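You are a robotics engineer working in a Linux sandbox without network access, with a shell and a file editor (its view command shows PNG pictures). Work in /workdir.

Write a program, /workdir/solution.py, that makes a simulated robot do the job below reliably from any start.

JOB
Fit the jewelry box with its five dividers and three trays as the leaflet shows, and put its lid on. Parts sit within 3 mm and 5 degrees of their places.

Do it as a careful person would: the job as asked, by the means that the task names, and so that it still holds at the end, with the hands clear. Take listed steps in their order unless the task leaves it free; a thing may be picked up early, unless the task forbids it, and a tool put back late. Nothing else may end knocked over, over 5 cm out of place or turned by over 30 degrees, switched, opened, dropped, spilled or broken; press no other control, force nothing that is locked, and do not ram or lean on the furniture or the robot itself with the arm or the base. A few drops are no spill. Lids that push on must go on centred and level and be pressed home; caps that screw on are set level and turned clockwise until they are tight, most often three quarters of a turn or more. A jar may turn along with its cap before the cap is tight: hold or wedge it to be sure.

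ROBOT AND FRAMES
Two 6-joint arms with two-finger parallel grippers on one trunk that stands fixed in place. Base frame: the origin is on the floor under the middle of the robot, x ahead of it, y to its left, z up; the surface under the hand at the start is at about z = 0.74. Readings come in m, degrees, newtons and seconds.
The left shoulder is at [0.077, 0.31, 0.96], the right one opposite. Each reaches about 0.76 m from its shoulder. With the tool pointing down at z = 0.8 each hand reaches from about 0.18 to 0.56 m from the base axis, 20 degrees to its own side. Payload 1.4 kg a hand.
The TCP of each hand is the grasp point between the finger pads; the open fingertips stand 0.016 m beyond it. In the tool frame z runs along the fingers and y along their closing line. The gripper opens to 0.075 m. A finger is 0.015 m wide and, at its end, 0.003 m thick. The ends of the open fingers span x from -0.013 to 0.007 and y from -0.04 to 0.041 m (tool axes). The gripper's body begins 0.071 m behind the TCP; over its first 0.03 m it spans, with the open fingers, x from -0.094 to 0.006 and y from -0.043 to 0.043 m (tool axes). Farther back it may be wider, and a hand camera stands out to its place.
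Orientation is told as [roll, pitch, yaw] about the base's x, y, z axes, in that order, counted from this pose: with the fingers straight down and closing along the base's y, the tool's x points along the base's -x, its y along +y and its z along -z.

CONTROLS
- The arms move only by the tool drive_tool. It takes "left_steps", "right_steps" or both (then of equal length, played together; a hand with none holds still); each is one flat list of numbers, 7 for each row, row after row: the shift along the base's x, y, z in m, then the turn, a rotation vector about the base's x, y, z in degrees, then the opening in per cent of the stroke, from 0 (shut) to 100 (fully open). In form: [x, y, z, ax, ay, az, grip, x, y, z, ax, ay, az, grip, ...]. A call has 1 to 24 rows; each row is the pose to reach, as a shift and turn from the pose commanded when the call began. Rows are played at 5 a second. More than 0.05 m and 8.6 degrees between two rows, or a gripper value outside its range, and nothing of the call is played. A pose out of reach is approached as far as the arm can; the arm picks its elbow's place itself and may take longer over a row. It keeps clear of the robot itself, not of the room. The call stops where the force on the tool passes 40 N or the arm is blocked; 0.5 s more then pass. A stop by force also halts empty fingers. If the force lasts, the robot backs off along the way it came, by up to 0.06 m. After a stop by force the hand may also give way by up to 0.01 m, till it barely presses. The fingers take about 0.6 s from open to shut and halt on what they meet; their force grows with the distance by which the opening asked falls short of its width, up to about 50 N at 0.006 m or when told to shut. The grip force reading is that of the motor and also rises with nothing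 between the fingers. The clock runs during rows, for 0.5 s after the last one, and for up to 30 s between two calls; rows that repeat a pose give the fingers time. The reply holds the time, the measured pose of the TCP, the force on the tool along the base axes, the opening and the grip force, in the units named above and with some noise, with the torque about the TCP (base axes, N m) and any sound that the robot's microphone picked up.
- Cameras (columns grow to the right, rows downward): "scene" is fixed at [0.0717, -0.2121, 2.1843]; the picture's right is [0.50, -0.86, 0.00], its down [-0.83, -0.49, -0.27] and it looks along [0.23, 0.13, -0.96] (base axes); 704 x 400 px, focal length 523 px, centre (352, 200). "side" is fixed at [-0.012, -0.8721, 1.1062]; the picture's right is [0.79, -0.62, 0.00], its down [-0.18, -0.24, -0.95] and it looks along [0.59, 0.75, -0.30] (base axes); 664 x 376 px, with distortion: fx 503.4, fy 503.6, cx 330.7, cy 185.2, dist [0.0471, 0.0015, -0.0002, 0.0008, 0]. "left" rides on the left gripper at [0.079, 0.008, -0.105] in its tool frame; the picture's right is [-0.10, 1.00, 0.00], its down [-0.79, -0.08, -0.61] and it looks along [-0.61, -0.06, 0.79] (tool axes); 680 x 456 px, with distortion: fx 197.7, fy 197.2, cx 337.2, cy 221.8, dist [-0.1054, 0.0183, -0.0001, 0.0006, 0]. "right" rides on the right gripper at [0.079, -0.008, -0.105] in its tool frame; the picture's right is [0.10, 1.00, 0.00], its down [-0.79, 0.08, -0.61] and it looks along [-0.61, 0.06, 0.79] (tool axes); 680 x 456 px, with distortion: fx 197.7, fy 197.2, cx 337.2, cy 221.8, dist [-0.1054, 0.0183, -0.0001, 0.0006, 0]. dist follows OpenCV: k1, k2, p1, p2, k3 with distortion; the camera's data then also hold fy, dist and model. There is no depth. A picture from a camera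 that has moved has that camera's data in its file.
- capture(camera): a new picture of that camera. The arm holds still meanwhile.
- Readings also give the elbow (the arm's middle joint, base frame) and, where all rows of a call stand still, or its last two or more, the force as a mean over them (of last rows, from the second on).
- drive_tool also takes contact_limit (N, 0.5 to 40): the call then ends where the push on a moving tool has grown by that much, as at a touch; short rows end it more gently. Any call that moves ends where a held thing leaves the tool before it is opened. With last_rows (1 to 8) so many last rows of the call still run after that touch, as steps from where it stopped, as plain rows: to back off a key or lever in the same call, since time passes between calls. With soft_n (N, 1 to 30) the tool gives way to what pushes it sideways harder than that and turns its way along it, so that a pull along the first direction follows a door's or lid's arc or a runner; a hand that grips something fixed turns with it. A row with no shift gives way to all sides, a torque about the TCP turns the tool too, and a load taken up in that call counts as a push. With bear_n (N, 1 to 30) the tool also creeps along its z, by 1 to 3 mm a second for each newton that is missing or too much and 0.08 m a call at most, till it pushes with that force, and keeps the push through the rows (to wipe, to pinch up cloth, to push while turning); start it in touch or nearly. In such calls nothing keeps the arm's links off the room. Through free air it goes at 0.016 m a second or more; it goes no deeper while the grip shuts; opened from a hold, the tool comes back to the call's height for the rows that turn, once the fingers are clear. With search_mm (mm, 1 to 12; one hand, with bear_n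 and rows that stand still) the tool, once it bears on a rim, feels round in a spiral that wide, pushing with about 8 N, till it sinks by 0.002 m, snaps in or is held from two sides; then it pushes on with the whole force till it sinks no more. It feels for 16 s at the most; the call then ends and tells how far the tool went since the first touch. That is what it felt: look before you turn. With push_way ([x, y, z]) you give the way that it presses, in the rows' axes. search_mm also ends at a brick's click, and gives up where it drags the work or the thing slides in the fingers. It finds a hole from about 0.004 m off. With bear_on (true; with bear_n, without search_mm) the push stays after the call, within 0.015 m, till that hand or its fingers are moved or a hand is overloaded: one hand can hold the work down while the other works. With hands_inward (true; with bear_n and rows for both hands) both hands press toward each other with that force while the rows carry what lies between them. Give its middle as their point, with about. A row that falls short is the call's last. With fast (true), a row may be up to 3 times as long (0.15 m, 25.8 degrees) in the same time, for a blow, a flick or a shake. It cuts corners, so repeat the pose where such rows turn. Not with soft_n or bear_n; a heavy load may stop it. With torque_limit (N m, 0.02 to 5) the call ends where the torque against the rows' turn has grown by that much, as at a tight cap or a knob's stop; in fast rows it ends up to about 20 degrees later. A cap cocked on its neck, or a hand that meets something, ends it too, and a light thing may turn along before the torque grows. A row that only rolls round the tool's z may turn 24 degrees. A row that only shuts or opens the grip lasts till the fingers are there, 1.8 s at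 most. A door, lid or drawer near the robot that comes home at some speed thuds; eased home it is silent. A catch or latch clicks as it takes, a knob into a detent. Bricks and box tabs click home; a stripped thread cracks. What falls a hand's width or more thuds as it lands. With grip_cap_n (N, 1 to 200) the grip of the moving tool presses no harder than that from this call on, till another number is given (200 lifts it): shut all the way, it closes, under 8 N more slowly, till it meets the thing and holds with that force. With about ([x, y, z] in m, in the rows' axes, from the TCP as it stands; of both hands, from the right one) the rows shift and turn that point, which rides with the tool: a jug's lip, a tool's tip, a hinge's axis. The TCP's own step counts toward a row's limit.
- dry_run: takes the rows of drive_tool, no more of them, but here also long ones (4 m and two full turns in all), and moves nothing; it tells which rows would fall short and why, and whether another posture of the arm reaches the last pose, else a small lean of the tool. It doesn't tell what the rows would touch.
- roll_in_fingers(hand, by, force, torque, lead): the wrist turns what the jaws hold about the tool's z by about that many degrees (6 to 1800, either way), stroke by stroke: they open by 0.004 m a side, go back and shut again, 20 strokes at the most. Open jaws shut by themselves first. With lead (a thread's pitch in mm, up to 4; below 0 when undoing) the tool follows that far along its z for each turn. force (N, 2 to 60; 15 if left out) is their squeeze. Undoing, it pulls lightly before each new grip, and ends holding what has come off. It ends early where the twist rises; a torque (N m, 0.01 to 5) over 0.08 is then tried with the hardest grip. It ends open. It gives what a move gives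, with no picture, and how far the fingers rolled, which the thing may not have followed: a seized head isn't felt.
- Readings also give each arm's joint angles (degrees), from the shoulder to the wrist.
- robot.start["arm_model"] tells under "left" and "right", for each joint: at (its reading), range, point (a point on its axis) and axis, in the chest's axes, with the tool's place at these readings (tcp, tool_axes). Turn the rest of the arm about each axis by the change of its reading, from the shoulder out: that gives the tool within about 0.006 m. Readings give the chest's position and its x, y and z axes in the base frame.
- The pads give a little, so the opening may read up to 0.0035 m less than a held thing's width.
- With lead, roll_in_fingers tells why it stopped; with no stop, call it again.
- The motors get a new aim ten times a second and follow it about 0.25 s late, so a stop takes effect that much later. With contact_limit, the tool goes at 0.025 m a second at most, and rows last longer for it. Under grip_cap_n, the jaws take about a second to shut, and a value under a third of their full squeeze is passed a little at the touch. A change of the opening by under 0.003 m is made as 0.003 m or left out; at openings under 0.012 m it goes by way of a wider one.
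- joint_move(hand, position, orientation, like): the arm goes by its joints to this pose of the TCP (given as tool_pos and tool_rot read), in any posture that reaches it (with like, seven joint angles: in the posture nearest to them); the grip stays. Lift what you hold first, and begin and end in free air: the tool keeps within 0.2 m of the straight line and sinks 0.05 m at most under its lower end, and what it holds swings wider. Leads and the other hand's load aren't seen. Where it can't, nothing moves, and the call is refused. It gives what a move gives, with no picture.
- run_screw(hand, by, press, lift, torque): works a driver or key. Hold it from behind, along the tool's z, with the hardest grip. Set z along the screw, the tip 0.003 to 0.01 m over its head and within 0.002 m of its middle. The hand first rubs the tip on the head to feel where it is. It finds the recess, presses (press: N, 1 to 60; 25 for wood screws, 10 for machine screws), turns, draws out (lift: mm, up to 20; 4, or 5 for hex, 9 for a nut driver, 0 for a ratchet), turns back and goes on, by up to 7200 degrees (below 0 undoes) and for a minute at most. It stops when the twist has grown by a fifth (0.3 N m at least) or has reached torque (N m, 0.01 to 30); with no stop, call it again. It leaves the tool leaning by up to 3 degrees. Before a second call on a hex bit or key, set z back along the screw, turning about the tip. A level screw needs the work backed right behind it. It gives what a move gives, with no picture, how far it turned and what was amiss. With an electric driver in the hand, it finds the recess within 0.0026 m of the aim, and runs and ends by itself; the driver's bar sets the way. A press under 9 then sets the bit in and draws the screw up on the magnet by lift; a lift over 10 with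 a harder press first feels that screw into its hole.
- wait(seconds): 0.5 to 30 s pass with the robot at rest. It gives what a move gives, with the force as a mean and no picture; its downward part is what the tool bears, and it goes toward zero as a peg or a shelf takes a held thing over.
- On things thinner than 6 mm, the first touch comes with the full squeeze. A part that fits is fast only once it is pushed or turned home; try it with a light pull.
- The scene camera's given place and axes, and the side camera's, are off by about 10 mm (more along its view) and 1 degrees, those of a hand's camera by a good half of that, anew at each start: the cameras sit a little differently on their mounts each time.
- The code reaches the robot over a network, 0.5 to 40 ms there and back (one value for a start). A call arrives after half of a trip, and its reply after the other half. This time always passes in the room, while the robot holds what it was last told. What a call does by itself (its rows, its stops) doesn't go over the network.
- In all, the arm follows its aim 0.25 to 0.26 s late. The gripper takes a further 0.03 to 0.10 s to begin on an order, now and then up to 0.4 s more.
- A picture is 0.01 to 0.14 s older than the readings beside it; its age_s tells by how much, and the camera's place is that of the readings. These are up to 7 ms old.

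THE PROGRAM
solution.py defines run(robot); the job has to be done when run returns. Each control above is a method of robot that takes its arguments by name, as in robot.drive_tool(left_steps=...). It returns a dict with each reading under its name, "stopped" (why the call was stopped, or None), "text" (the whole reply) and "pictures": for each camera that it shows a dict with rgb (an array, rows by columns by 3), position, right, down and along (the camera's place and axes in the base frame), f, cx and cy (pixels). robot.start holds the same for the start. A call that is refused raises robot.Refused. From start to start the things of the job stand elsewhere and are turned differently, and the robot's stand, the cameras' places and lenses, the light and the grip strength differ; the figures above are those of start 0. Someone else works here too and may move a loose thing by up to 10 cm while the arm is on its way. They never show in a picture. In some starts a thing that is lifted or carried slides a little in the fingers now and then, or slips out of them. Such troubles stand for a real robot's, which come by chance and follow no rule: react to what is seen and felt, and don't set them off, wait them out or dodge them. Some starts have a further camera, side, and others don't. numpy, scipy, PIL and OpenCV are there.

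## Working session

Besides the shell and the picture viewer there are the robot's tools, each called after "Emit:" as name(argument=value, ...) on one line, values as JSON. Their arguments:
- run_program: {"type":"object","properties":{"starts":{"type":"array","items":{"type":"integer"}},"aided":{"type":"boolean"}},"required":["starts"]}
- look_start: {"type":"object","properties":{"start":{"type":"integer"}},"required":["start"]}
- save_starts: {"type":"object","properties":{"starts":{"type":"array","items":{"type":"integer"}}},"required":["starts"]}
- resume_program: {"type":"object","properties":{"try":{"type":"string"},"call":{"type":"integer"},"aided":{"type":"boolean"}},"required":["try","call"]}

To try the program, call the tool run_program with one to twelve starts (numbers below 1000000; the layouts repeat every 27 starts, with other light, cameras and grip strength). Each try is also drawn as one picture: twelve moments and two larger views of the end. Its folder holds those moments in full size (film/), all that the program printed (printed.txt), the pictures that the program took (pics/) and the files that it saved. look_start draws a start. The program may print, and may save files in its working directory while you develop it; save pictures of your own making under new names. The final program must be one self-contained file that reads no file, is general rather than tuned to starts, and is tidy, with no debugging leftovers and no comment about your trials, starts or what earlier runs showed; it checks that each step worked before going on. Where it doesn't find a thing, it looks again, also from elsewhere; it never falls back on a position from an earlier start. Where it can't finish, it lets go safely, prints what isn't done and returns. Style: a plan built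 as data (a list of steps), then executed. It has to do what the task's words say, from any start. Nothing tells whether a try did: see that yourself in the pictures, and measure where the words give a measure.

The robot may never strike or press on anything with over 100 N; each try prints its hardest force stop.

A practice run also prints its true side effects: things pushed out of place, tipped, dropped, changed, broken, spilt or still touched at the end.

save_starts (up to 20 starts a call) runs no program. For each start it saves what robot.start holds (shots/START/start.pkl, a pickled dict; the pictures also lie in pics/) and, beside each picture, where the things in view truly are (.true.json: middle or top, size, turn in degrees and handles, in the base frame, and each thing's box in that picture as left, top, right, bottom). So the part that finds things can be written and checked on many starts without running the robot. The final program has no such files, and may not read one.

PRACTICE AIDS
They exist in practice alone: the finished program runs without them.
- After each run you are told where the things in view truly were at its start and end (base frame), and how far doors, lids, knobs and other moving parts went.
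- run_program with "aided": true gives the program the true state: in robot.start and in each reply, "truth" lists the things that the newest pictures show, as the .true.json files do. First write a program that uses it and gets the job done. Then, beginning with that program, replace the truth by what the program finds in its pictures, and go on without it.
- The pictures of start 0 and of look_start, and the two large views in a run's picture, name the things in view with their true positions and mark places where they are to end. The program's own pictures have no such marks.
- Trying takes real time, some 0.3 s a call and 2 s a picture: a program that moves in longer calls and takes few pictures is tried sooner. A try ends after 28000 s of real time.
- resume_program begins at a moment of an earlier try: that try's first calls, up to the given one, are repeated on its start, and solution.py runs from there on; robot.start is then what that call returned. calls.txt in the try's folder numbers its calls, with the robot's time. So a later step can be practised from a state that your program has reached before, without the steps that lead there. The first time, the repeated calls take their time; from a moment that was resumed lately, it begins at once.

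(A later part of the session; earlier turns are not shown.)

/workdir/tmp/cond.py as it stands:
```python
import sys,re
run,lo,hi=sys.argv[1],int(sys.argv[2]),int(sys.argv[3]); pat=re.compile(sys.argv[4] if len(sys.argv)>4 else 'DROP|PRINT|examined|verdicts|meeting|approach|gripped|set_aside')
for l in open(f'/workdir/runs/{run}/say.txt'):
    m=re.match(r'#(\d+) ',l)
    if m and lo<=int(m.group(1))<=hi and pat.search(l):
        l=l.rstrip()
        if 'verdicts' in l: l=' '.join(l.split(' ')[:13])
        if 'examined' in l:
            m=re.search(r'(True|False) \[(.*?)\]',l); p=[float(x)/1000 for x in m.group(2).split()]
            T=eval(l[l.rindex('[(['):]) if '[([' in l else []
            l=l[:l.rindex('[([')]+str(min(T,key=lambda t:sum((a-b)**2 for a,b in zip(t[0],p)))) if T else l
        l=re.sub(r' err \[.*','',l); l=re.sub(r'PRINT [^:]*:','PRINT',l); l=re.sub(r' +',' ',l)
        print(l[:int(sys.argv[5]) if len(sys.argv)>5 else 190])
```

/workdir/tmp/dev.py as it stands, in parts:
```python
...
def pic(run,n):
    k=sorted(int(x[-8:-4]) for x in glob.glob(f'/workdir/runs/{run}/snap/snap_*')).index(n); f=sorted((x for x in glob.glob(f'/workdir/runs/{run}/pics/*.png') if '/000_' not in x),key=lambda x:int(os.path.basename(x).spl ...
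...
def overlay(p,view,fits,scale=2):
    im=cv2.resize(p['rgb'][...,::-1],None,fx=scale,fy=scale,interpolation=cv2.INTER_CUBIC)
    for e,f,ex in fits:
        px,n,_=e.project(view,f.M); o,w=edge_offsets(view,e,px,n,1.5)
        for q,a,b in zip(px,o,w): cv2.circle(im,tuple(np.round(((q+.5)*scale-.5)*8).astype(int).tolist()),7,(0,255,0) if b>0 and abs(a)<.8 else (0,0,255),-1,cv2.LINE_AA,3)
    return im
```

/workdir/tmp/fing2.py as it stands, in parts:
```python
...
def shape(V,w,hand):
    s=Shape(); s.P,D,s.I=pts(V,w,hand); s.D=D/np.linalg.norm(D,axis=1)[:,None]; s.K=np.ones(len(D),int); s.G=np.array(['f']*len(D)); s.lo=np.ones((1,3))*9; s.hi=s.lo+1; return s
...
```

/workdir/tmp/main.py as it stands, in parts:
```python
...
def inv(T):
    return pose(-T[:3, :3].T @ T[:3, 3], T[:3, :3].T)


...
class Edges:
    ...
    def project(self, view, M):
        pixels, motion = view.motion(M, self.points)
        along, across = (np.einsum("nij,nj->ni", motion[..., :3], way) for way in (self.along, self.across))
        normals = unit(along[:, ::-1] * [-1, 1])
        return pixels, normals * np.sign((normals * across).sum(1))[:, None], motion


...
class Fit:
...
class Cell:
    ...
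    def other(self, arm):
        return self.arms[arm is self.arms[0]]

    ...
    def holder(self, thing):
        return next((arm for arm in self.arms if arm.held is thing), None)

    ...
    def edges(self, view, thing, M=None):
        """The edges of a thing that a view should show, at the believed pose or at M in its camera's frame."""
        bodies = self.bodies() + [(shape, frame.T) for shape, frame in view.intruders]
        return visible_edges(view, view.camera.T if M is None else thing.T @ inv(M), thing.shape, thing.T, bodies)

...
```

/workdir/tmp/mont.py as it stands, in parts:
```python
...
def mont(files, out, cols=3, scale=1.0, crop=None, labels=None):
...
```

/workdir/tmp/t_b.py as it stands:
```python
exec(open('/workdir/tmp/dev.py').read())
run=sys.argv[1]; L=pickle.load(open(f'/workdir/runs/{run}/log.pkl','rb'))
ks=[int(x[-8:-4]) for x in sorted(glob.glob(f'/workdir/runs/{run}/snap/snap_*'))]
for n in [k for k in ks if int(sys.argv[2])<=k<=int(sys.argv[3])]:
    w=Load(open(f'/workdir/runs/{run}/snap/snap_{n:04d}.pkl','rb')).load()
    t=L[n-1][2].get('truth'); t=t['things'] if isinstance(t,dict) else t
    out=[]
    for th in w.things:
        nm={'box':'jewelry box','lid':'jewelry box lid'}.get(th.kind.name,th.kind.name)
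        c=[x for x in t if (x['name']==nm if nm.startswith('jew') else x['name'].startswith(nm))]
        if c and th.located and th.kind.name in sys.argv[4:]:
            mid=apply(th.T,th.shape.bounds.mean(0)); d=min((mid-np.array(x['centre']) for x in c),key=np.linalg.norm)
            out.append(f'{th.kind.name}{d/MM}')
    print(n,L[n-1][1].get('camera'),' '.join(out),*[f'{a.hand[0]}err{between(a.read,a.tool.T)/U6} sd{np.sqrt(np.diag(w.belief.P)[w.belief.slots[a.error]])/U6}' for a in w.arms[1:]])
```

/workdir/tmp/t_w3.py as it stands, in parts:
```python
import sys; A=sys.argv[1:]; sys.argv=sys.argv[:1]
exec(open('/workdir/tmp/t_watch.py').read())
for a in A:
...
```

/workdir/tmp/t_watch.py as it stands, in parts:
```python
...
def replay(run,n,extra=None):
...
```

```bash
cd /workdir && python tmp/cond.py 046_start207 873 1061 '.' 250 | cut -c1-250 | head -60
```

```text
#873 look R:lid 0.87/318/s5
#873 hold [ 6.3 0.3 2.9 -0.2 0.3 0.1] w 59.4
#876 look L:box 0.91/347/s0
#882 watch R:lid 0.87/292/s0 L:lid 1.00/213/s1 L:box 0.69/134/s0>0.76/134/s1 rel [-0.1 -7.2 21.9 -2.2 -1. 0.3] ERR [-0.2 -1.5 1.9]
#889 watch R:lid 0.90/318/s0 L:lid 0.98/204/s1 L:box 0.64/130/s1>0.86/130/s4 rel [-3.7 -5. 13.5 -0.4 0.1 1.8] ERR [-2.3 -3.2 0.5]
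#898 watch R:lid 0.93/318/s0 L:box 0.96/76/s0 L:lid 0.99/202/s10 rel [ 1. 3.7 9.1 0.9 -0.7 -1. ] ERR [-1. -0.2 1.1]
#905 lower False 7 2.5,3.3,7.2|-1.1 f1.2 ; 2.1,2.8,6.2|-0.8 f5.9 ; 2.5,2.9,6.2|-0.6 f7.7 ; 1.8,2.6,6.4|-0.4 f4.0 ; 1.1,2.5,6.6|-0.0 f4.2 ; 1.1,2.6,6.9|0.1 f1.6 ; 1.3,2.8,6.7|0.3 f4.5 F [-0.4 1.8 1.4]
#908 watch R:lid 0.91/316/s0 L:box 0.67/185/s25>0.81/187/s2 L:lid 0.99/192/s10 rel [ 1.6 -0.5 8.6 1.2 -0.3 -0.6] ERR [-1.5 -5.2 3.6]
#917 watch R:lid 0.93/314/s0 L:box 0.73/180/s1>0.79/143/s4 L:lid 0.99/203/s1 rel [-0.5 -1.8 14.4 -0.4 0. 0.3] ERR [-2.4 -5.4 4.4]
#921 lower False 4 -0.6,-0.5,11.1|0.2 f1.0 ; 0.3,1.5,10.2|-0.0 f4.1 F [-2.1 -0.7 1.9]
#924 watch R:lid 0.91/312/s0 L:box 0.82/159/s1 L:lid 0.98/174/s1 rel [-0.2 1.7 11. 0.2 -0.1 0.1] ERR [-2.8 -5. 5. ]
#927 lower False 3 2.8,0.0,13.2|0.2 f0.2 ; 2.9,-0.1,12.3|0.1 f3.1 F [0.7 1.3 0.4]
#937 lower False 10 -1.9,-3.5,5.2|-0.1 f4.9 ; -1.9,-3.1,5.2|0.1 f2.0 ; -1.6,-2.8,5.3|0.1 f5.8 ; -1.0,-2.1,5.6|0.1 f4.6 ; -0.8,-1.9,5.6|0.2 f5.4 ; -0.8,-1.8,6.1|0.2 f2.5 ; -0.7,-1.8,6.0|0.2 f4.9 F [-4.9 0. 2.6]
#940 watch R:lid 0.90/313/s1 L:box 0.89/132/s1 L:lid 0.99/203/s0 rel [-2.2 -3. 6.5 0.1 0.1 -0.1] ERR [-3.3 -3.7 4.5]
#949 watch R:lid 0.95/320/s0 L:lid 0.99/204/s0 L:box 0.65/130/s1>0.95/90/s1 rel [ 3.1 0.3 12.6 -0.6 -0.1 -0.3] ERR [-1.3 -0.6 5.6]
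#952 lower False 3 2.2,1.4,11.3|-0.3 f1.6 ; 2.3,1.8,10.8|-0.2 f4.0 F [-1.1 -0.4 1.7]
#955 watch R:lid 0.91/317/s0 L:box 0.79/124/s3>0.64/159/s21 L:lid 0.99/187/s8 rel [ 3. 2.4 8.4 -0.3 0. -0.5] ERR [-2. -1.5 2.4]
#960 lower False 5 1.9,2.4,8.2|-0.4 f2.5 ; 2.1,2.5,8.0|-0.3 f7.2 ; 1.6,2.5,8.2|-0.3 f3.5 ; 1.3,2.3,8.3|-0.2 f4.4 ; 1.0,2.0,8.3|-0.2 f3.5 F [1. 0.2 1.2]
#963 watch R:lid 0.91/315/s0 L:lid 0.98/197/s1 L:box 0.84/94/s0 rel [ 1.5 2.5 8.1 0.6 -0.1 -0.2] ERR [-2.9 -2.9 3.1]
#972 watch R:lid 0.92/321/s0 L:lid 0.99/208/s0 L:box 0.71/119/s0>0.79/119/s3 rel [ 0.1 -3.4 12.9 -0.7 -0.3 0.1] ERR [-1.7 -1.8 2.9]
#978 watch R:lid 0.88/313/s0 L:lid 0.99/203/s1 L:box 0.83/91/s0 rel [-0.8 -2.1 8.3 -0.3 0.2 0. ] ERR [-1.7 -1.8 3.3]
#983 lower False 5 4.9,2.2,12.0|0.1 f0.3 ; 4.2,2.6,9.6|0.2 f3.0 F [ 1.4 -0.3 1.1]
#991 lower False 8 -2.4,-1.5,5.1|-0.4 f0.1 ; -2.3,-1.5,3.7|-0.4 f2.3 ; -2.2,-1.1,3.0|-0.3 f4.1 ; -1.9,-0.6,3.0|-0.0 f3.4 ; -1.6,-0.6,3.2|0.0 f3.7 ; -1.6,-0.6,3.2|0.0 f4.0 ; -1.5,-0.3,3.2|-0.1 f3.1 F [-3.6 -2.4 1.2]
#994 watch R:lid 0.90/287/s5 L:box 0.84/90/s0 L:lid 0.98/164/s1 rel [-2. -1.6 4. -1.4 0.1 -0.1] ERR [-2. -1.2 3. ]
#1000 watch R:lid 0.89/278/s0 L:lid 1.00/206/s1 L:box 0.70/169/s0>0.74/180/s0 rel [ 2.4 -4.8 13.4 -1.3 -0.2 0.1] ERR [-2.1 -1.3 3.4]
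#1010 watch R:lid 0.88/277/s0 L:lid 0.99/199/s2 L:box 0.88/87/s0 rel [ 0.2 2.5 8.7 0.4 -0. -0. ] ERR [-1.7 -1.3 2.7]
#1019 lower False 9 -0.0,4.2,6.2|-0.1 f4.8 ; 0.2,4.3,6.0|-0.2 f5.0 ; -0.2,4.2,6.6|-0.1 f0.8 ; 0.0,4.1,6.3|-0.1 f3.8 ; -0.4,3.8,6.8|-0.0 f-0.5 ; -1.4,3.0,6.5|0.0 f2.6 ; -0.6,3.2,6.3|-0.0 f5.5 F [-0.8 -0.9 3.2]
#1022 watch R:lid 0.89/275/s1 L:lid 0.99/206/s1 L:box 0.88/89/s0 rel [-1.3 3.8 6.3 1.3 0.1 -0. ] ERR [-1.2 -0.7 2.3]
#1031 watch R:lid 0.12/274/s5>0.90/323/s1 L:lid 0.99/207/s1 L:box 0.89/85/s0 rel [-0.1 -3. 7.5 -1. 0. 0. ] ERR [-1.8 -1.3 2.5]
#1034 watch R:lid 0.91/319/s0 L:lid 1.00/215/s0 L:box 0.91/83/s0 rel [ 0. -3.1 7.2 -1. -0. 0. ] ERR [-1.5 -0.4 2.2]
#1040 lower False 6 4.2,2.6,9.4|0.3 f0.3 ; 4.0,2.6,8.9|0.3 f2.4 F [-1.5 -2.2 0.1]
#1047 lower False 7 -4.9,-1.7,11.7|0.1 f2.0 ; -2.6,-0.9,4.2|-0.4 f3.4 ; -2.3,-1.0,2.9|-0.4 f3.0 ; -2.2,-1.0,2.7|-0.4 f1.9 ; -1.8,-0.5,2.0|-0.2 f4.1 ; -1.8,-0.5,1.9|-0.2 f3.4 ; -1.7,-0.6,2.2|-0.2 f6.2 F [-0.7 2.5 3.9]
#1050 watch R:lid 0.90/248/s2 L:lid 0.98/167/s0 L:box 0.96/78/s0 rel [-1.7 -0.7 2.5 -0.4 0.1 -0.4] ERR [-0.7 -0.9 2.5]
#1050 lower False 0 F 0
#1053 watch R:lid 0.90/277/s1 L:lid 0.97/166/s0 L:box 0.97/68/s0 rel [-1.8 -0.7 2.5 -0.4 0.2 -0.4] ERR [-0.8 -0.8 2.5]
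#1059 watch R:box 0.98/156/s3 R:lid 0.97/278/s1 L:lid 0.99/239/s2 L:box 0.84/89/s0 rel [-0.1 0.1 1.1 -0.1 0.3 0.1] ERR [ 1. -0.2 1.1]
#1059 truth [('long ', -0.4, 20.6, 22.0, 0), ('long ', 0.4, -20.6, 22.0, 0), ('short', 44.1, 0.1, 22.0, 0), ('short', -1.0, 0.2, 22.0, 0), ('short', -45.3, -0.8, 22.0, 0), ('red-l', -58.5, 0.2, 45.0, 0), ('green', -0.2, -1.0, 45.0, 0), ('blue-', 59.4
#1061 PRINT done
#1061 PRINT end t=1120 real=1600
```

```bash
cd /workdir && cat tmp/t_watch.py; cat tmp/t_e1.py; python tmp/t_b.py 046_start207 874 965 box lid
```

```text
exec(open('/workdir/tmp/dev.py').read())
def say(*a): _print(*a)
def replay(run,n,extra=None):
    w=snap(run,n-1); L=log(run); t=L[n-1][2]['truth']; TAP.truth=t['things'] if isinstance(t,dict) else t
    P={'left':pic(run,n-1),'right':pic(run,n)}
    w.picture=lambda c:P[c]
    class R: wait=staticmethod(lambda **k:L[n-3][2])
    w.robot=R
    for th in w.things: th.__dict__.setdefault('troubles',0)
    arm=next(a for a in w.arms if a.held); thing=arm.held
    GOAL[0]=inv(w.box.T)@thing.T
    if extra: extra(w,arm)
    try: w.watch(thing)
    except Trouble as e: _print('TROUBLE',e)
    return w
if __name__=='__main__':
    for a in sys.argv[1:]:
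        run,n=a.split(':'); replay(run,int(n))
        def ex(w,arm):
            w.belief.loosen(arm.error,spread(3,3,3,1.5,1.5,0),arm.tool.T@shift(z=-0.2))
        replay(run,int(n),ex)
exec(open('/workdir/tmp/dev.py').read())
ims=[];L=[]
for a in sys.argv[1:]:
    run,n=a.split(':'); n=int(n); k=[int(x[-8:-4]) for x in sorted(glob.glob(f'/workdir/runs/{run}/snap/snap_*'))]; n=max(j for j in k if j<=n)
    p=pic(run,n); ims.append(p['rgb'][20:340,130:560,::-1].copy()); L.append(f'{run} {n} {p["name"]}')
mont(ims,'/workdir/tmp/v.png',3,1.2,labels=L)
876 left box[5.6 1.7 0. ] lid[ 5.1 -0.   0.8] rerr[ 3.7  0.3 -0.7  0.7 -0.6 -0.3] sd[3.8 3.6 2.2 1.  1.  1.1]
881 left box[5.6 1.5 0. ] lid[5.3 0.7 3.7] rerr[ 3.7  0.2 -0.7  0.7 -0.6 -0.2] sd[5.8 5.8 4.3 1.6 1.6 1.4]
882 right box[5.6 1.5 0. ] lid[5.3 0.7 3.7] rerr[ 3.7  0.2 -0.7  0.7 -0.6 -0.2] sd[5.8 5.8 4.3 1.6 1.6 1.4]
888 left box[5.7 1.1 0. ] lid[ 5.8 -0.3  0.3] rerr[ 3.2  1.3 -2.5  0.1 -0.5 -0.5] sd[3.2 3.1 1.3 0.5 0.6 0.8]
889 right box[5.7 1.1 0. ] lid[ 5.8 -0.3  0.3] rerr[ 3.2  1.3 -2.5  0.1 -0.5 -0.5] sd[3.2 3.1 1.3 0.5 0.6 0.8]
897 left box[ 8.5 -1.6  0.1] lid[ 5.5 -0.1  0.1] rerr[ 2.3  1.6 -2.2  0.  -0.6 -0.5] sd[3.2 3.  1.3 0.5 0.5 0.8]
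898 right box[ 8.5 -1.6  0.1] lid[ 5.5 -0.1  0.1] rerr[ 2.3  1.6 -2.2  0.  -0.6 -0.5] sd[3.2 3.  1.3 0.5 0.5 0.8]
907 left box[ 7.  -1.6 -0.1] lid[ 5.1 -0.2  1.6] rerr[ 3.2  0.9 -1.3 -0.3 -1.3 -0.6] sd[3.3 3.1 1.2 0.5 0.5 0.8]
908 right box[ 7.  -1.6 -0.1] lid[ 5.1 -0.2  1.6] rerr[ 3.2  0.9 -1.3 -0.3 -1.3 -0.6] sd[3.3 3.1 1.2 0.5 0.5 0.8]
916 left box[11.3 -0.3 -0.6] lid[ 6.7 -0.3  3.4] rerr[ 3.9  1.1  0.2 -0.1 -1.9 -0.6] sd[3.6 3.5 1.7 0.6 0.6 0.9]
917 right box[11.3 -0.3 -0.6] lid[ 6.7 -0.3  3.4] rerr[ 3.9  1.1  0.2 -0.1 -1.9 -0.6] sd[3.6 3.5 1.7 0.6 0.6 0.9]
923 left box[11.6 -0.4 -0.7] lid[6.3 0.7 3.5] rerr[ 3.3  2.1  0.6  0.1 -1.8 -0.5] sd[3.4 3.3 1.4 0.5 0.5 0.9]
924 right box[11.6 -0.4 -0.7] lid[6.3 0.7 3.5] rerr[ 3.3  2.1  0.6  0.1 -1.8 -0.5] sd[3.4 3.3 1.4 0.5 0.5 0.9]
939 left box[ 9.6 -0.4 -0.7] lid[7.  0.9 3.2] rerr[ 3.3  2.7  1.4  0.2 -1.8 -0.4] sd[3.8 3.6 1.9 0.7 0.7 0.9]
940 right box[ 9.6 -0.4 -0.7] lid[7.  0.9 3.2] rerr[ 3.3  2.7  1.4  0.2 -1.8 -0.4] sd[3.8 3.6 1.9 0.7 0.7 0.9]
948 left box[11.  -1.  -0.8] lid[6.7 1.8 5.2] rerr[ 2.9  3.3  2.1  0.2 -1.7 -0.3] sd[3.7 3.5 1.7 0.6 0.6 0.9]
949 right box[11.  -1.  -0.8] lid[6.7 1.8 5.2] rerr[ 2.9  3.3  2.1  0.2 -1.7 -0.3] sd[3.7 3.5 1.7 0.6 0.6 0.9]
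954 left box[ 7.   0.4 -0.8] lid[4.5 2.7 4.1] rerr[ 2.7  2.9  1.9  0.2 -1.6 -0.3] sd[3.5 3.3 1.3 0.5 0.5 0.9]
955 right box[ 7.   0.4 -0.8] lid[4.5 2.7 4.1] rerr[ 2.7  2.9  1.9  0.2 -1.6 -0.3] sd[3.5 3.3 1.3 0.5 0.5 0.9]
962 left box[ 6.   1.2 -0.3] lid[2.2 3.9 3. ] rerr[ 2.4  2.8  0.2  0.3 -1.  -0.3] sd[3.5 3.4 1.3 0.5 0.5 0.9]
963 right box[ 6.   1.2 -0.3] lid[2.2 3.9 3. ] rerr[ 2.4  2.8  0.2  0.3 -1.  -0.3] sd[3.5 3.4 1.3 0.5 0.5 0.9]
```

```bash
cd /workdir && cat src/c_vision.py src/a_geometry.py
```

```text
# ---------------------------------------------------------------- what is known

class Frame:
    """A pose, given in that of a parent frame or in the base frame."""

    def __init__(self, local=np.eye(4), parent=None):
        self.local, self.parent = local, parent

    @property
    def T(self):
        return self.parent.T @ self.local if self.parent else self.local

    def chain(self):
        return [self] + (self.parent.chain() if self.parent else [])


class Belief:
    """The joint uncertainty of frames, each about its own axes."""

    def __init__(self):
        self.slots, self.P = {}, np.zeros((0, 0))

    def reset(self, frame, sigma):
        if frame not in self.slots:
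            self.slots[frame] = slice(len(self.P), len(self.P) + 6)
            self.P = np.pad(self.P, (0, 6))
        self.P[self.slots[frame]] = self.P[:, self.slots[frame]] = 0
        self.loosen(frame, sigma)

    def put(self, frame, T, parent, sigma):
        frame.local, frame.parent = inv(parent.T) @ T if parent else T, parent
        self.reset(frame, sigma)

    def loosen(self, frame, sigma, about=None):
        """Add doubt about the frame's own axes, or about those of another pose."""
        root = np.diag(sigma) if about is None else carry_over(inv(frame.T) @ about) * sigma
        self.P[self.slots[frame], self.slots[frame]] += root @ root.T

    def lever(self, frame, seen_from):
        """How the errors of all frames move one frame as seen from another."""
        A = np.zeros((6, len(self.P)))
        for sign, chain in ((1, frame.chain()), (-1, seen_from.chain())):
            for link in filter(self.slots.get, chain):
                A[:, self.slots[link]] += sign * carry_over(inv(frame.T) @ link.T)
        return A

    def doubt(self, frame, seen_from):
        A = self.lever(frame, seen_from)
        return A @ self.P @ A.T + np.diag(spread(0.2, 0.2, 0.2, 0.15, 0.15, 0.15) ** 2)

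    def learn(self, frame, seen_from, seen, information):
        """Take in the best estimate of one frame's pose in another, and the information behind it."""
        A, S = self.lever(frame, seen_from), self.doubt(frame, seen_from)
        own, before = A @ self.P @ A.T + 1e-12 * np.eye(6), inv(seen_from.T) @ frame.T
        goal = before @ as_pose(own @ np.linalg.solve(S, as_step(inv(before) @ seen)))
        for _ in range(3):
            rest = as_step(inv(frame.T) @ seen_from.T @ goal)
            change = self.P @ A.T @ np.linalg.solve(own, rest)
            for link, slot in self.slots.items():
                link.local = link.local @ as_pose(change[slot])
        self.P -= self.P @ A.T @ np.linalg.solve(information @ S + np.eye(6), information) @ A @ self.P
        self.P = (self.P + self.P.T) / 2


# ---------------------------------------------------------------- pictures

FEATURES = np.array([[1 / 3, 1 / 3, 1 / 3], [1, 0, -1], [-0.5, 1, -0.5]], np.float32)
FEATURE_WEIGHTS = np.array([1, 1.3, 1.3], np.float32)
DARK = 0.004
HIGHLIGHTS = 0.35   # how much the cameras compress bright tones
RANDOM = np.random.default_rng(0)


def sample(image, pixels, mode=cv2.INTER_LINEAR):
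    pixels = np.ascontiguousarray(pixels, np.float32)
    return cv2.remap(image, pixels, None, mode, borderMode=cv2.BORDER_REPLICATE)


class View:
    """A picture with its lens, the frame of its camera and the pixels that no gripper covers."""

    def __init__(self, picture, camera):
        self.camera, self.height, self.width = camera, *picture["rgb"].shape[:2]
        self.intruders = []     # (shape, frame) of the other hand
        self.white = None       # the table's colour
        self.focal = np.array([picture["f"], picture.get("fy", picture["f"])])
        self.centre = np.array([picture["cx"], picture["cy"]]) - 0.5
        self.dist = picture.get("dist", np.zeros(5))
        light = (picture["rgb"].astype(np.float32) / 255) ** 2.2
        self.features = np.log(cv2.GaussianBlur(light, (0, 0), 0.6) + DARK) @ FEATURES.T
        self.light = cv2.GaussianBlur(light / (1 - HIGHLIGHTS * light), (0, 0), 0.6)
        self.free = np.zeros((self.height, self.width), np.uint8)
        self.free[4:-4, 4:-4] = 1
        smooth = cv2.GaussianBlur(self.features * FEATURE_WEIGHTS, (0, 0), 1.0)
        slopes = np.dstack([cv2.Sobel(smooth, cv2.CV_32F, *d) / 8 for d in ((1, 0), (0, 1))])
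        self.slopes = slopes / (np.linalg.norm(slopes, axis=2, keepdims=True) + 0.08)

    def pixels(self, points):
        """Where points of the camera's frame show."""
        depth = np.maximum(points[..., 2], 1e-3)
        x, y = points[..., 0] / depth, points[..., 1] / depth
        k1, k2, p1, p2, k3 = self.dist
        r = np.minimum(x * x + y * y, 9)
        gain = 1 + r * (k1 + r * (k2 + r * k3))
        bent = [x * gain + 2 * p1 * x * y + p2 * (r + 2 * x * x), y * gain + p1 * (r + 2 * y * y) + 2 * p2 * x * y]
        return np.stack(bent, -1) * self.focal + self.centre

    def shows(self, pixels):
        column, row = np.moveaxis(np.clip(np.rint(pixels), 0, [self.width - 1, self.height - 1]).astype(int), -1, 0)
        return self.free[row, column] > 0

    def cover(self, shape, M):
        """Mark the pixels behind a shape whose pose in the camera's frame is M."""
        mask = np.zeros_like(self.free)
        for lo, hi in zip(shape.lo, shape.hi):
            points = apply(M, np.array(list(itertools.product(*np.linspace(lo, hi, 4).T))))
            pixels = self.pixels(points[points[:, 2] > 0.01])
            if len(pixels) > 2:
                cv2.fillConvexPoly(mask, cv2.convexHull(np.rint(pixels).astype(np.int32)), 1)
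        self.free[cv2.dilate(mask, np.ones((5, 5))) > 0] = 0

    def motion(self, M, points):
        """The pixels of a body's points, and how they move with the six freedoms of its pose M."""
        pixels = self.pixels(apply(M, points))
        slide = np.stack([self.pixels(apply(M, points + 1e-5 * axis)) - pixels for axis in np.eye(3)], -1) / 1e-5
        return pixels, np.concatenate([slide, np.cross(points[:, None], slide)], -1)


@dataclass
class Edges:
    """Edge samples of a body, with the step of colour that is expected along each one's way across."""
    points: np.ndarray
    along: np.ndarray
    across: np.ndarray
    contrast: np.ndarray
    plainness: np.ndarray   # how surely each one shows; faint ones vanish in shadows

    def pick(self, which):
        return Edges(*(part[which] for part in vars(self).values()))

    def project(self, view, M):
        pixels, motion = view.motion(M, self.points)
        along, across = (np.einsum("nij,nj->ni", motion[..., :3], way) for way in (self.along, self.across))
        normals = unit(along[:, ::-1] * [-1, 1])
        return pixels, normals * np.sign((normals * across).sum(1))[:, None], motion


def visible_edges(view, camera, shape, T, bodies):
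    """The edges of a shape that stand clear in a view of the bodies, a list of (shape, pose), from a camera pose."""
    eye, points = camera[:3, 3], apply(T, shape.points)
    sight = unit(points - eye)
    keep = view.shows(view.pixels(apply(inv(camera), points))) & (sight @ camera[:3, 2] > 0.35)
    keep &= abs((sight * (shape.along @ T[:3, :3].T)).sum(1)) < 0.96
    keep = np.flatnonzero(keep)
    sight, length = sight[keep], np.linalg.norm(points[keep] - eye, axis=1)
    across = unit(np.cross(sight, shape.along[keep] @ T[:3, :3].T))
    rays = (sight + np.multiply.outer([-2.2, -0.02, 0.02, 2.2], across) / view.focal[0]).reshape(-1, 3)
    reach = np.where(rays[:, 2] < -1e-3, (TABLE - 1e-3 - eye[2]) / np.minimum(rays[:, 2], -1e-3), np.inf)
    paint, upright = np.zeros((2, len(rays)), int)
    for body, pose_of_body in bodies:
        hit = body.cast(pose_of_body, eye, rays)
        nearer = hit[0] < reach
        reach[nearer], paint[nearer], upright[nearer] = (part[nearer] for part in hit)
    reach, paint, colour = reach.reshape(4, -1), paint.reshape(4, -1), COLOURS[paint, upright].reshape(4, -1, 3)
    contrast = (colour[2] - colour[1]) * FEATURE_WEIGHTS
    clear = (abs(reach[1:3].min(0) - length) < 1.5 * MM) & (paint != PAINT["robot"]).all(0)
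    clear &= np.linalg.norm(contrast, axis=1) > 0.5
    clear &= np.linalg.norm(colour[[0, 3]] - colour[[1, 2]], axis=2).max(0) < 0.5
    overhead = points[keep] + np.multiply.outer([0.008, 0.02, 0.032], UP)[:, None]
    for body, pose_of_body in bodies:
        if body is not shape:   # a crease shows by the light from above, so not under a roof
            clear &= (paint[1] != paint[2]) | (body.depth(apply(inv(pose_of_body), overhead)).max((0, 2)) < -2 * MM)
    across = across @ T[:3, :3]
    plainness = np.minimum((contrast ** 2).sum(1) / 4, 1)
    return Edges(shape.rounded(keep, across), shape.along[keep], across, unit(contrast), plainness).pick(clear)


def guesses(view, edges, M, doubt, count=4):
    """A few unlike poses around M at which the picture's slopes agree with the edges."""
    edges = edges.pick(RANDOM.permutation(len(edges.points))[:130])
    pixels, normals, motion = edges.project(view, M)
    pattern = (normals[:, :, None] * edges.contrast[:, None]).reshape(-1, 6).astype(np.float32)
    root = np.linalg.cholesky(doubt)
    motion = motion.reshape(-1, 6) @ root
    sizes, ways = np.linalg.svd(motion / len(pixels) ** 0.5, full_matrices=False)[1:]
    slopes = (view.slopes * view.free[..., None]).reshape(-1, 6)
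    trials = RANDOM.normal(0, 1.3, (int(np.clip(60 * np.prod(np.maximum(sizes / 1.3, 1)), 200, 12000)), 6))
    for blur in (2.5, 1.5, 0.8, 0):
        spots = np.rint(pixels + (trials @ ways @ motion.T).reshape(len(trials), -1, 2)).astype(int)
        index = spots[..., 1].clip(0, view.height - 1) * view.width + spots[..., 0].clip(0, view.width - 1)
        scores = np.einsum("tnc,nc->t", slopes[index], pattern) / len(pixels) - 0.004 * (trials ** 2).sum(1)
        best, trials = [], trials[np.argsort(-scores)]
        while len(trials) and len(best) < (24 if blur else count):
            best.append(trials[0])
            trials = trials[np.linalg.norm((trials - trials[0]) * sizes, axis=1) > 2.5]
        noise = RANDOM.normal(0, 1, (60, len(best), 6)) * np.minimum(0.6 * blur / (sizes + 1e-9), 0.7)
        trials = np.concatenate([best, (best + noise).reshape(-1, 6)])
    return [M @ as_pose(root @ ways.T @ trial) for trial in best]


def edge_offsets(view, edges, pixels, normals, reach):
    """For each sample the distance along its normal to the likeliest edge, and a weight for it."""
    steps = np.arange(-reach - 1, reach + 1.1, 0.5)
    profile = pixels[:, None] + steps[:, None] * normals[:, None]
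    aside = (normals[:, ::-1] * [-0.8, 0.8])[:, None]
    light = sum(sample(view.light, profile + k * aside, cv2.INTER_CUBIC) for k in (-1, 0, 1)).clip(0) / 3 + DARK
    mix = ((edges.contrast * FEATURE_WEIGHTS) @ FEATURES)[:, None]
    strength = ((np.log(light[:, 2:]) - np.log(light[:, :-2])) * mix).sum(2)[:, 1:-1]
    light = light ** 0.78    # a blurred step is most nearly even in this measure
    slope = ((light[:, 2:] - light[:, :-2]) / light.mean(1, keepdims=True) * mix).sum(2)
    before, here, after, steps = slope[:, :-2], slope[:, 1:-1], slope[:, 2:], steps[2:-2]
    peaks = (here >= before) & (here > after) & (strength > 0.06)
    score = peaks * np.sqrt(abs(strength)) * np.exp(-0.5 * (steps / (0.6 * reach)) ** 2)
    at = np.arange(len(pixels)), score.argmax(1)
    bend = np.minimum(before[at] - 2 * here[at] + after[at], -1e-9)
    offsets = steps[at[1]] + np.clip(0.25 * (before[at] - after[at]) / bend, -0.5, 0.5)
    return offsets, peaks[at] * np.minimum(strength[at] / 0.25, 1) * view.shows(pixels)


def adjust(M, expected, doubt, rows, misses, weights):
    """One step of least squares on a pose; gives the pose and the information in the measurements."""
    information, prior = rows.T @ (rows * weights[:, None]), np.linalg.inv(doubt)
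    pull = rows.T @ (weights * misses) - prior @ as_step(inv(expected) @ M)
    return M @ as_pose(np.linalg.solve(information + prior, pull)), information


@dataclass
class Fit:
    M: np.ndarray
    information: np.ndarray
    agreement: float
    surprise: float
    extent: int   # how many edge samples it rests on

    def merit(self):
        return self.agreement - 0.004 * self.surprise

    def evidence(self):
        """How much it speaks for its pose, against one that shows other edges."""
        return self.extent * (self.merit() - 0.67)


def refine(view, edges, M, expected, doubt):
    for reach in (3.5, 3, 2.5, 2, 2, 1.5, 1.5):
        pixels, normals, motion = edges.project(view, M)
        offsets, weights = edge_offsets(view, edges, pixels, normals, reach)
        rows = np.einsum("ni,nij->nj", normals, motion)
        weights = weights / (1 + (offsets / (0.33 * reach)) ** 2) / max(1, len(offsets) / 100)
        M, information = adjust(M, expected, doubt, rows, offsets, weights)
    away = as_step(inv(expected) @ M)
    found = (weights > 0) & (abs(offsets) < 0.8)
    # Glare can make dark wood lighter than its background; its hue stays.
    offsets, weights = edge_offsets(view, replace(edges, contrast=edges.contrast * [-1, 1, 1]), pixels, normals, 1.5)
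    found |= (weights > 0.7) & (abs(offsets) < 0.8) & (abs(edges.contrast[:, 0]) < 0.7)
    shown = max(edges.plainness @ view.shows(pixels), 0.7 * edges.plainness.sum())
    return Fit(M, information, edges.plainness @ found / shown, away @ np.linalg.solve(doubt, away), len(found))


def fit_edges(view, edges, expected, doubt, around=None):
    """The best fit of edges to a view, sought in the whole range of doubt or closer around a pose."""
    if around is None:
        starts = guesses(view, edges, expected, doubt)
    else:
        starts = [around] + guesses(view, edges, around, doubt / 9)
    return max((refine(view, edges, M, expected, doubt) for M in starts), key=Fit.merit)


def finger_edges(width):
    points, along, across = [], [], []
    for (corners, outward), side in itertools.product(FINGER_OUTLINE, (-1, 1)):
        corners = (np.array(corners) * MM + [0, width / 2, 0]) * [1, side, 1]
        for a, b in zip(corners, corners[1:]):
            count = max(1, int(np.linalg.norm(b - a) / (2.5 * MM)))
            points += [a + (b - a) * (k + 0.5) / count for k in range(count)]
            along += [unit(b - a)] * count
            across += [np.multiply(outward, [1, side, 1])] * count
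    return Edges(*map(np.array, (points, along, across, [(1.0, 0, 0)] * len(points))), np.ones(len(points)))


def camera_pose(picture):
    axes = np.array([picture["right"], picture["down"], picture["along"]], float).T
    return pose(picture["position"], Rotation.from_matrix(axes).as_matrix())


def camera_mount(picture, told, width):
    """The told pose of a hand's camera in its tool frame, corrected by where the open fingers show."""
    root = carry_over(told) * spread(5, 5, 5, 0.2, 0.2, 0.2)
    fit = fit_edges(View(picture, None), finger_edges(width), inv(told), root @ root.T)
    return inv(fit.M), fit.agreement


"""Fit a jewelry box with its dividers and trays and put its lid on.

The scene camera finds the things roughly. Their edges in the hand cameras then
give their poses, which one Kalman filter keeps together with the errors of both
hands. Lengths are in metres, except in the tables of shapes and grips (mm).
"""
import functools
import itertools
from dataclasses import dataclass, replace

import cv2
import numpy as np
from scipy.spatial.transform import Rotation

MM, DEG = 1e-3, np.pi / 180
TABLE = 0.74
SIDE = {"left": 1, "right": -1}
UP = np.array([0, 0, 1.0])
DIVIDERS, TRAYS, BOARDS = ("long", "short"), ("red", "green", "blue"), ("rack", "board")


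# ---------------------------------------------------------------- geometry

def rot(vector):
    return Rotation.from_rotvec(vector).as_matrix()


def pose(p=(0, 0, 0), R=np.eye(3)):
    T = np.eye(4)
    T[:3, :3], T[:3, 3] = R, p
    return T


def shift(x=0.0, y=0.0, z=0.0):
    return pose((x, y, z))


def turn(axis, degrees):
    i, j = {"x": (1, 2), "y": (2, 0), "z": (0, 1)}[axis]
    T = np.eye(4)
    T[i, i] = T[j, j] = np.cos(degrees * DEG)
    T[j, i] = np.sin(degrees * DEG)
    T[i, j] = -T[j, i]
    return T


def flat(x, y, z, yaw):
    return shift(x, y, z) @ turn("z", yaw)


def yaw_of(T):
    return np.arctan2(T[1, 0], T[0, 0]) / DEG


def roll_of(T):
    return np.arctan2(T[2, 1], T[2, 2]) / DEG


def inv(T):
    return pose(-T[:3, :3].T @ T[:3, 3], T[:3, :3].T)


def apply(T, points):
    return points @ T[:3, :3].T + T[:3, 3]


def as_pose(step):
    return pose(step[:3], rot(step[3:]))


def as_step(T):
    return np.r_[T[:3, 3], Rotation.from_matrix(T[:3, :3]).as_rotvec()]


def between(A, B):
    """Shift and rotation vector from pose A to pose B, in the axes that both are given in."""
    return as_step(pose(B[:3, 3] - A[:3, 3], B[:3, :3] @ A[:3, :3].T))


def distance(A, B):
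    """The level distance between two poses."""
    return np.linalg.norm(A[:2, 3] - B[:2, 3])


def is_near(A, B):
    """Whether two level poses are much the same, either way round."""
    return distance(A, B) < 0.011 and abs(A[:3, 0] @ B[:3, 0]) > np.cos(5 * DEG)


def moved(T, step):
    return pose(T[:3, 3] + step[:3], rot(step[3:]) @ T[:3, :3])


def carry_over(X):
    """The matrix that turns a small step about the axes of the pose X into one about the axes that X is given in."""
    R = X[:3, :3]
    return np.block([[R, np.cross(X[:3, 3], R.T).T], [0 * R, R]])


def spread(*values):
    """Standard deviations of a pose from three values in mm and three in degrees."""
    return np.array(values) * np.repeat([MM, DEG], 3)


def unit(vectors):
    return vectors / (np.linalg.norm(vectors, axis=-1, keepdims=True) + 1e-12)


def cheapest(options):
    """The choice that costs least among (cost, choice) pairs; None if there are none."""
    return min(options, key=lambda option: option[0], default=(0, None))[1]


DOWN = turn("y", 180)
HALF_TURNS = (np.eye(4), turn("z", 180))


# ---------------------------------------------------------------- kinematics

UPPER_ARM, FOREARM, WRIST = 0.264, np.array([-0.06, 0, 0.245]), 0.074
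TOOL = np.array([0.044, 0, 0.1663])
JOINT_RANGE = np.array([[-145, -85, 5, -85, 5, -115], [170, 115, 172, 85, 175, 115]])


def joints_for(hand, T):
    """Joint angles for a tool pose, and the margin (degrees) to the nearest limit of reach."""
    side = SIDE[hand]
    wrist = T[:3, 3] - T[:3, :3] @ TOOL - [0.06, 0.3 * side, 0.96]
    azimuth = np.arctan2(wrist[1], wrist[0])
    R = turn("z", -azimuth / DEG)[:3, :3] @ T[:3, :3]
    pitch = np.arctan2(R[0, 2], R[2, 2]) % (2 * np.pi)
    out = np.hypot(*wrist[:2]) - 0.02 - WRIST * np.sin(pitch)
    up = wrist[2] - WRIST * np.cos(pitch)
    fore = np.linalg.norm(FOREARM)
    cosine = (out ** 2 + up ** 2 - UPPER_ARM ** 2 - fore ** 2) / (2 * UPPER_ARM * fore)
    bend = np.arccos(np.clip(cosine, -1, 1))
    shoulder = np.arctan2(out, up) - np.arctan2(fore * np.sin(bend), UPPER_ARM + fore * np.cos(bend))
    elbow = bend + np.arctan2(-FOREARM[0], FOREARM[2])
    q = np.array([-side * azimuth, shoulder, elbow, pitch - shoulder - elbow,
                  np.pi / 2 + side * np.arcsin(np.clip(R[1, 2], -1, 1)),
                  -side * np.arctan2(R[1, 0], R[1, 1])]) / DEG
    return q, min((q - JOINT_RANGE[0]).min(), (JOINT_RANGE[1] - q).min(), (0.985 - cosine) * 120)


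def tool_at(hand, q):
    side = SIDE[hand]
    T = shift(0.06, 0.3 * side, 0.96) @ turn("z", -side * q[0]) @ shift(x=0.02)
    T = T @ turn("y", q[1]) @ shift(z=UPPER_ARM) @ turn("y", q[2]) @ pose(FOREARM)
    T = T @ turn("y", q[3]) @ shift(z=WRIST)
    return T @ turn("x", -side * (q[4] - 90)) @ turn("z", -side * q[5]) @ pose(TOOL)


def within_limits(hand, T):
    """The pose T, or one near it that keeps all joints inside their ranges."""
    return tool_at(hand, joints_for(hand, T)[0].clip(JOINT_RANGE[0] + 0.5, JOINT_RANGE[1] - 0.5))
```

```bash
cd /workdir && cat > tmp/t_ov.py <<'E'
import sys; A=sys.argv[1:]; sys.argv=sys.argv[:1]
exec(open('/workdir/tmp/t_watch.py').read())
ims=[];Ls=[]
for a in A:
    run,n=a.split(':'); n=int(n)
    w=replay(run,n); holder=next(x for x in w.arms if x.held); arm=w.other(holder)
    p=pic(run,n-1 if arm.hand=='left' else n)
    fits=[]
    for th in (w.box,holder.held):
        M=inv(arm.camera.T)@th.T; fits.append((w.edges(arm.view,th),Fit(M,None,0,0,0),None))
    px=np.concatenate([e.project(arm.view,f.M)[0] for e,f,_ in fits]); lo=(px.min(0)-12).clip(0).astype(int); hi=(px.max(0)+12).astype(int)
    im=overlay(p,arm.view,fits,4)[lo[1]*4:hi[1]*4,lo[0]*4:hi[0]*4]; raw=overlay(p,arm.view,[],4)[lo[1]*4:hi[1]*4,lo[0]*4:hi[0]*4]
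    ims+= [cv2.resize(x,(720,int(720*x.shape[0]/x.shape[1])),interpolation=cv2.INTER_AREA) for x in (raw,im)]; Ls+=[a,a]
h=max(i.shape[0] for i in ims); ims=[np.pad(i,((0,h-i.shape[0]),(0,0),(0,0))) for i in ims]
mont(ims,'/workdir/tmp/v.png',2,1,labels=Ls)
E
python tmp/t_ov.py 046_start207:882 046_start207:917
```

```text
watch R:lid 0.87/292/s0 L:lid 1.00/212/s1 L:box 0.68/134/s0>0.77/134/s1 rel [-0.8 -0.8 -1.8 -0.2 -0.6 -0.6] ERR [-0.2 -1.5  1.9]
watch R:lid 0.92/314/s0 L:box 0.73/180/s1>0.79/142/s4 L:lid 0.99/203/s1 rel [-1.4 -0.5  0.5 -0.1  0.2  0.1] ERR [-2.4 -5.4  4.4]
```

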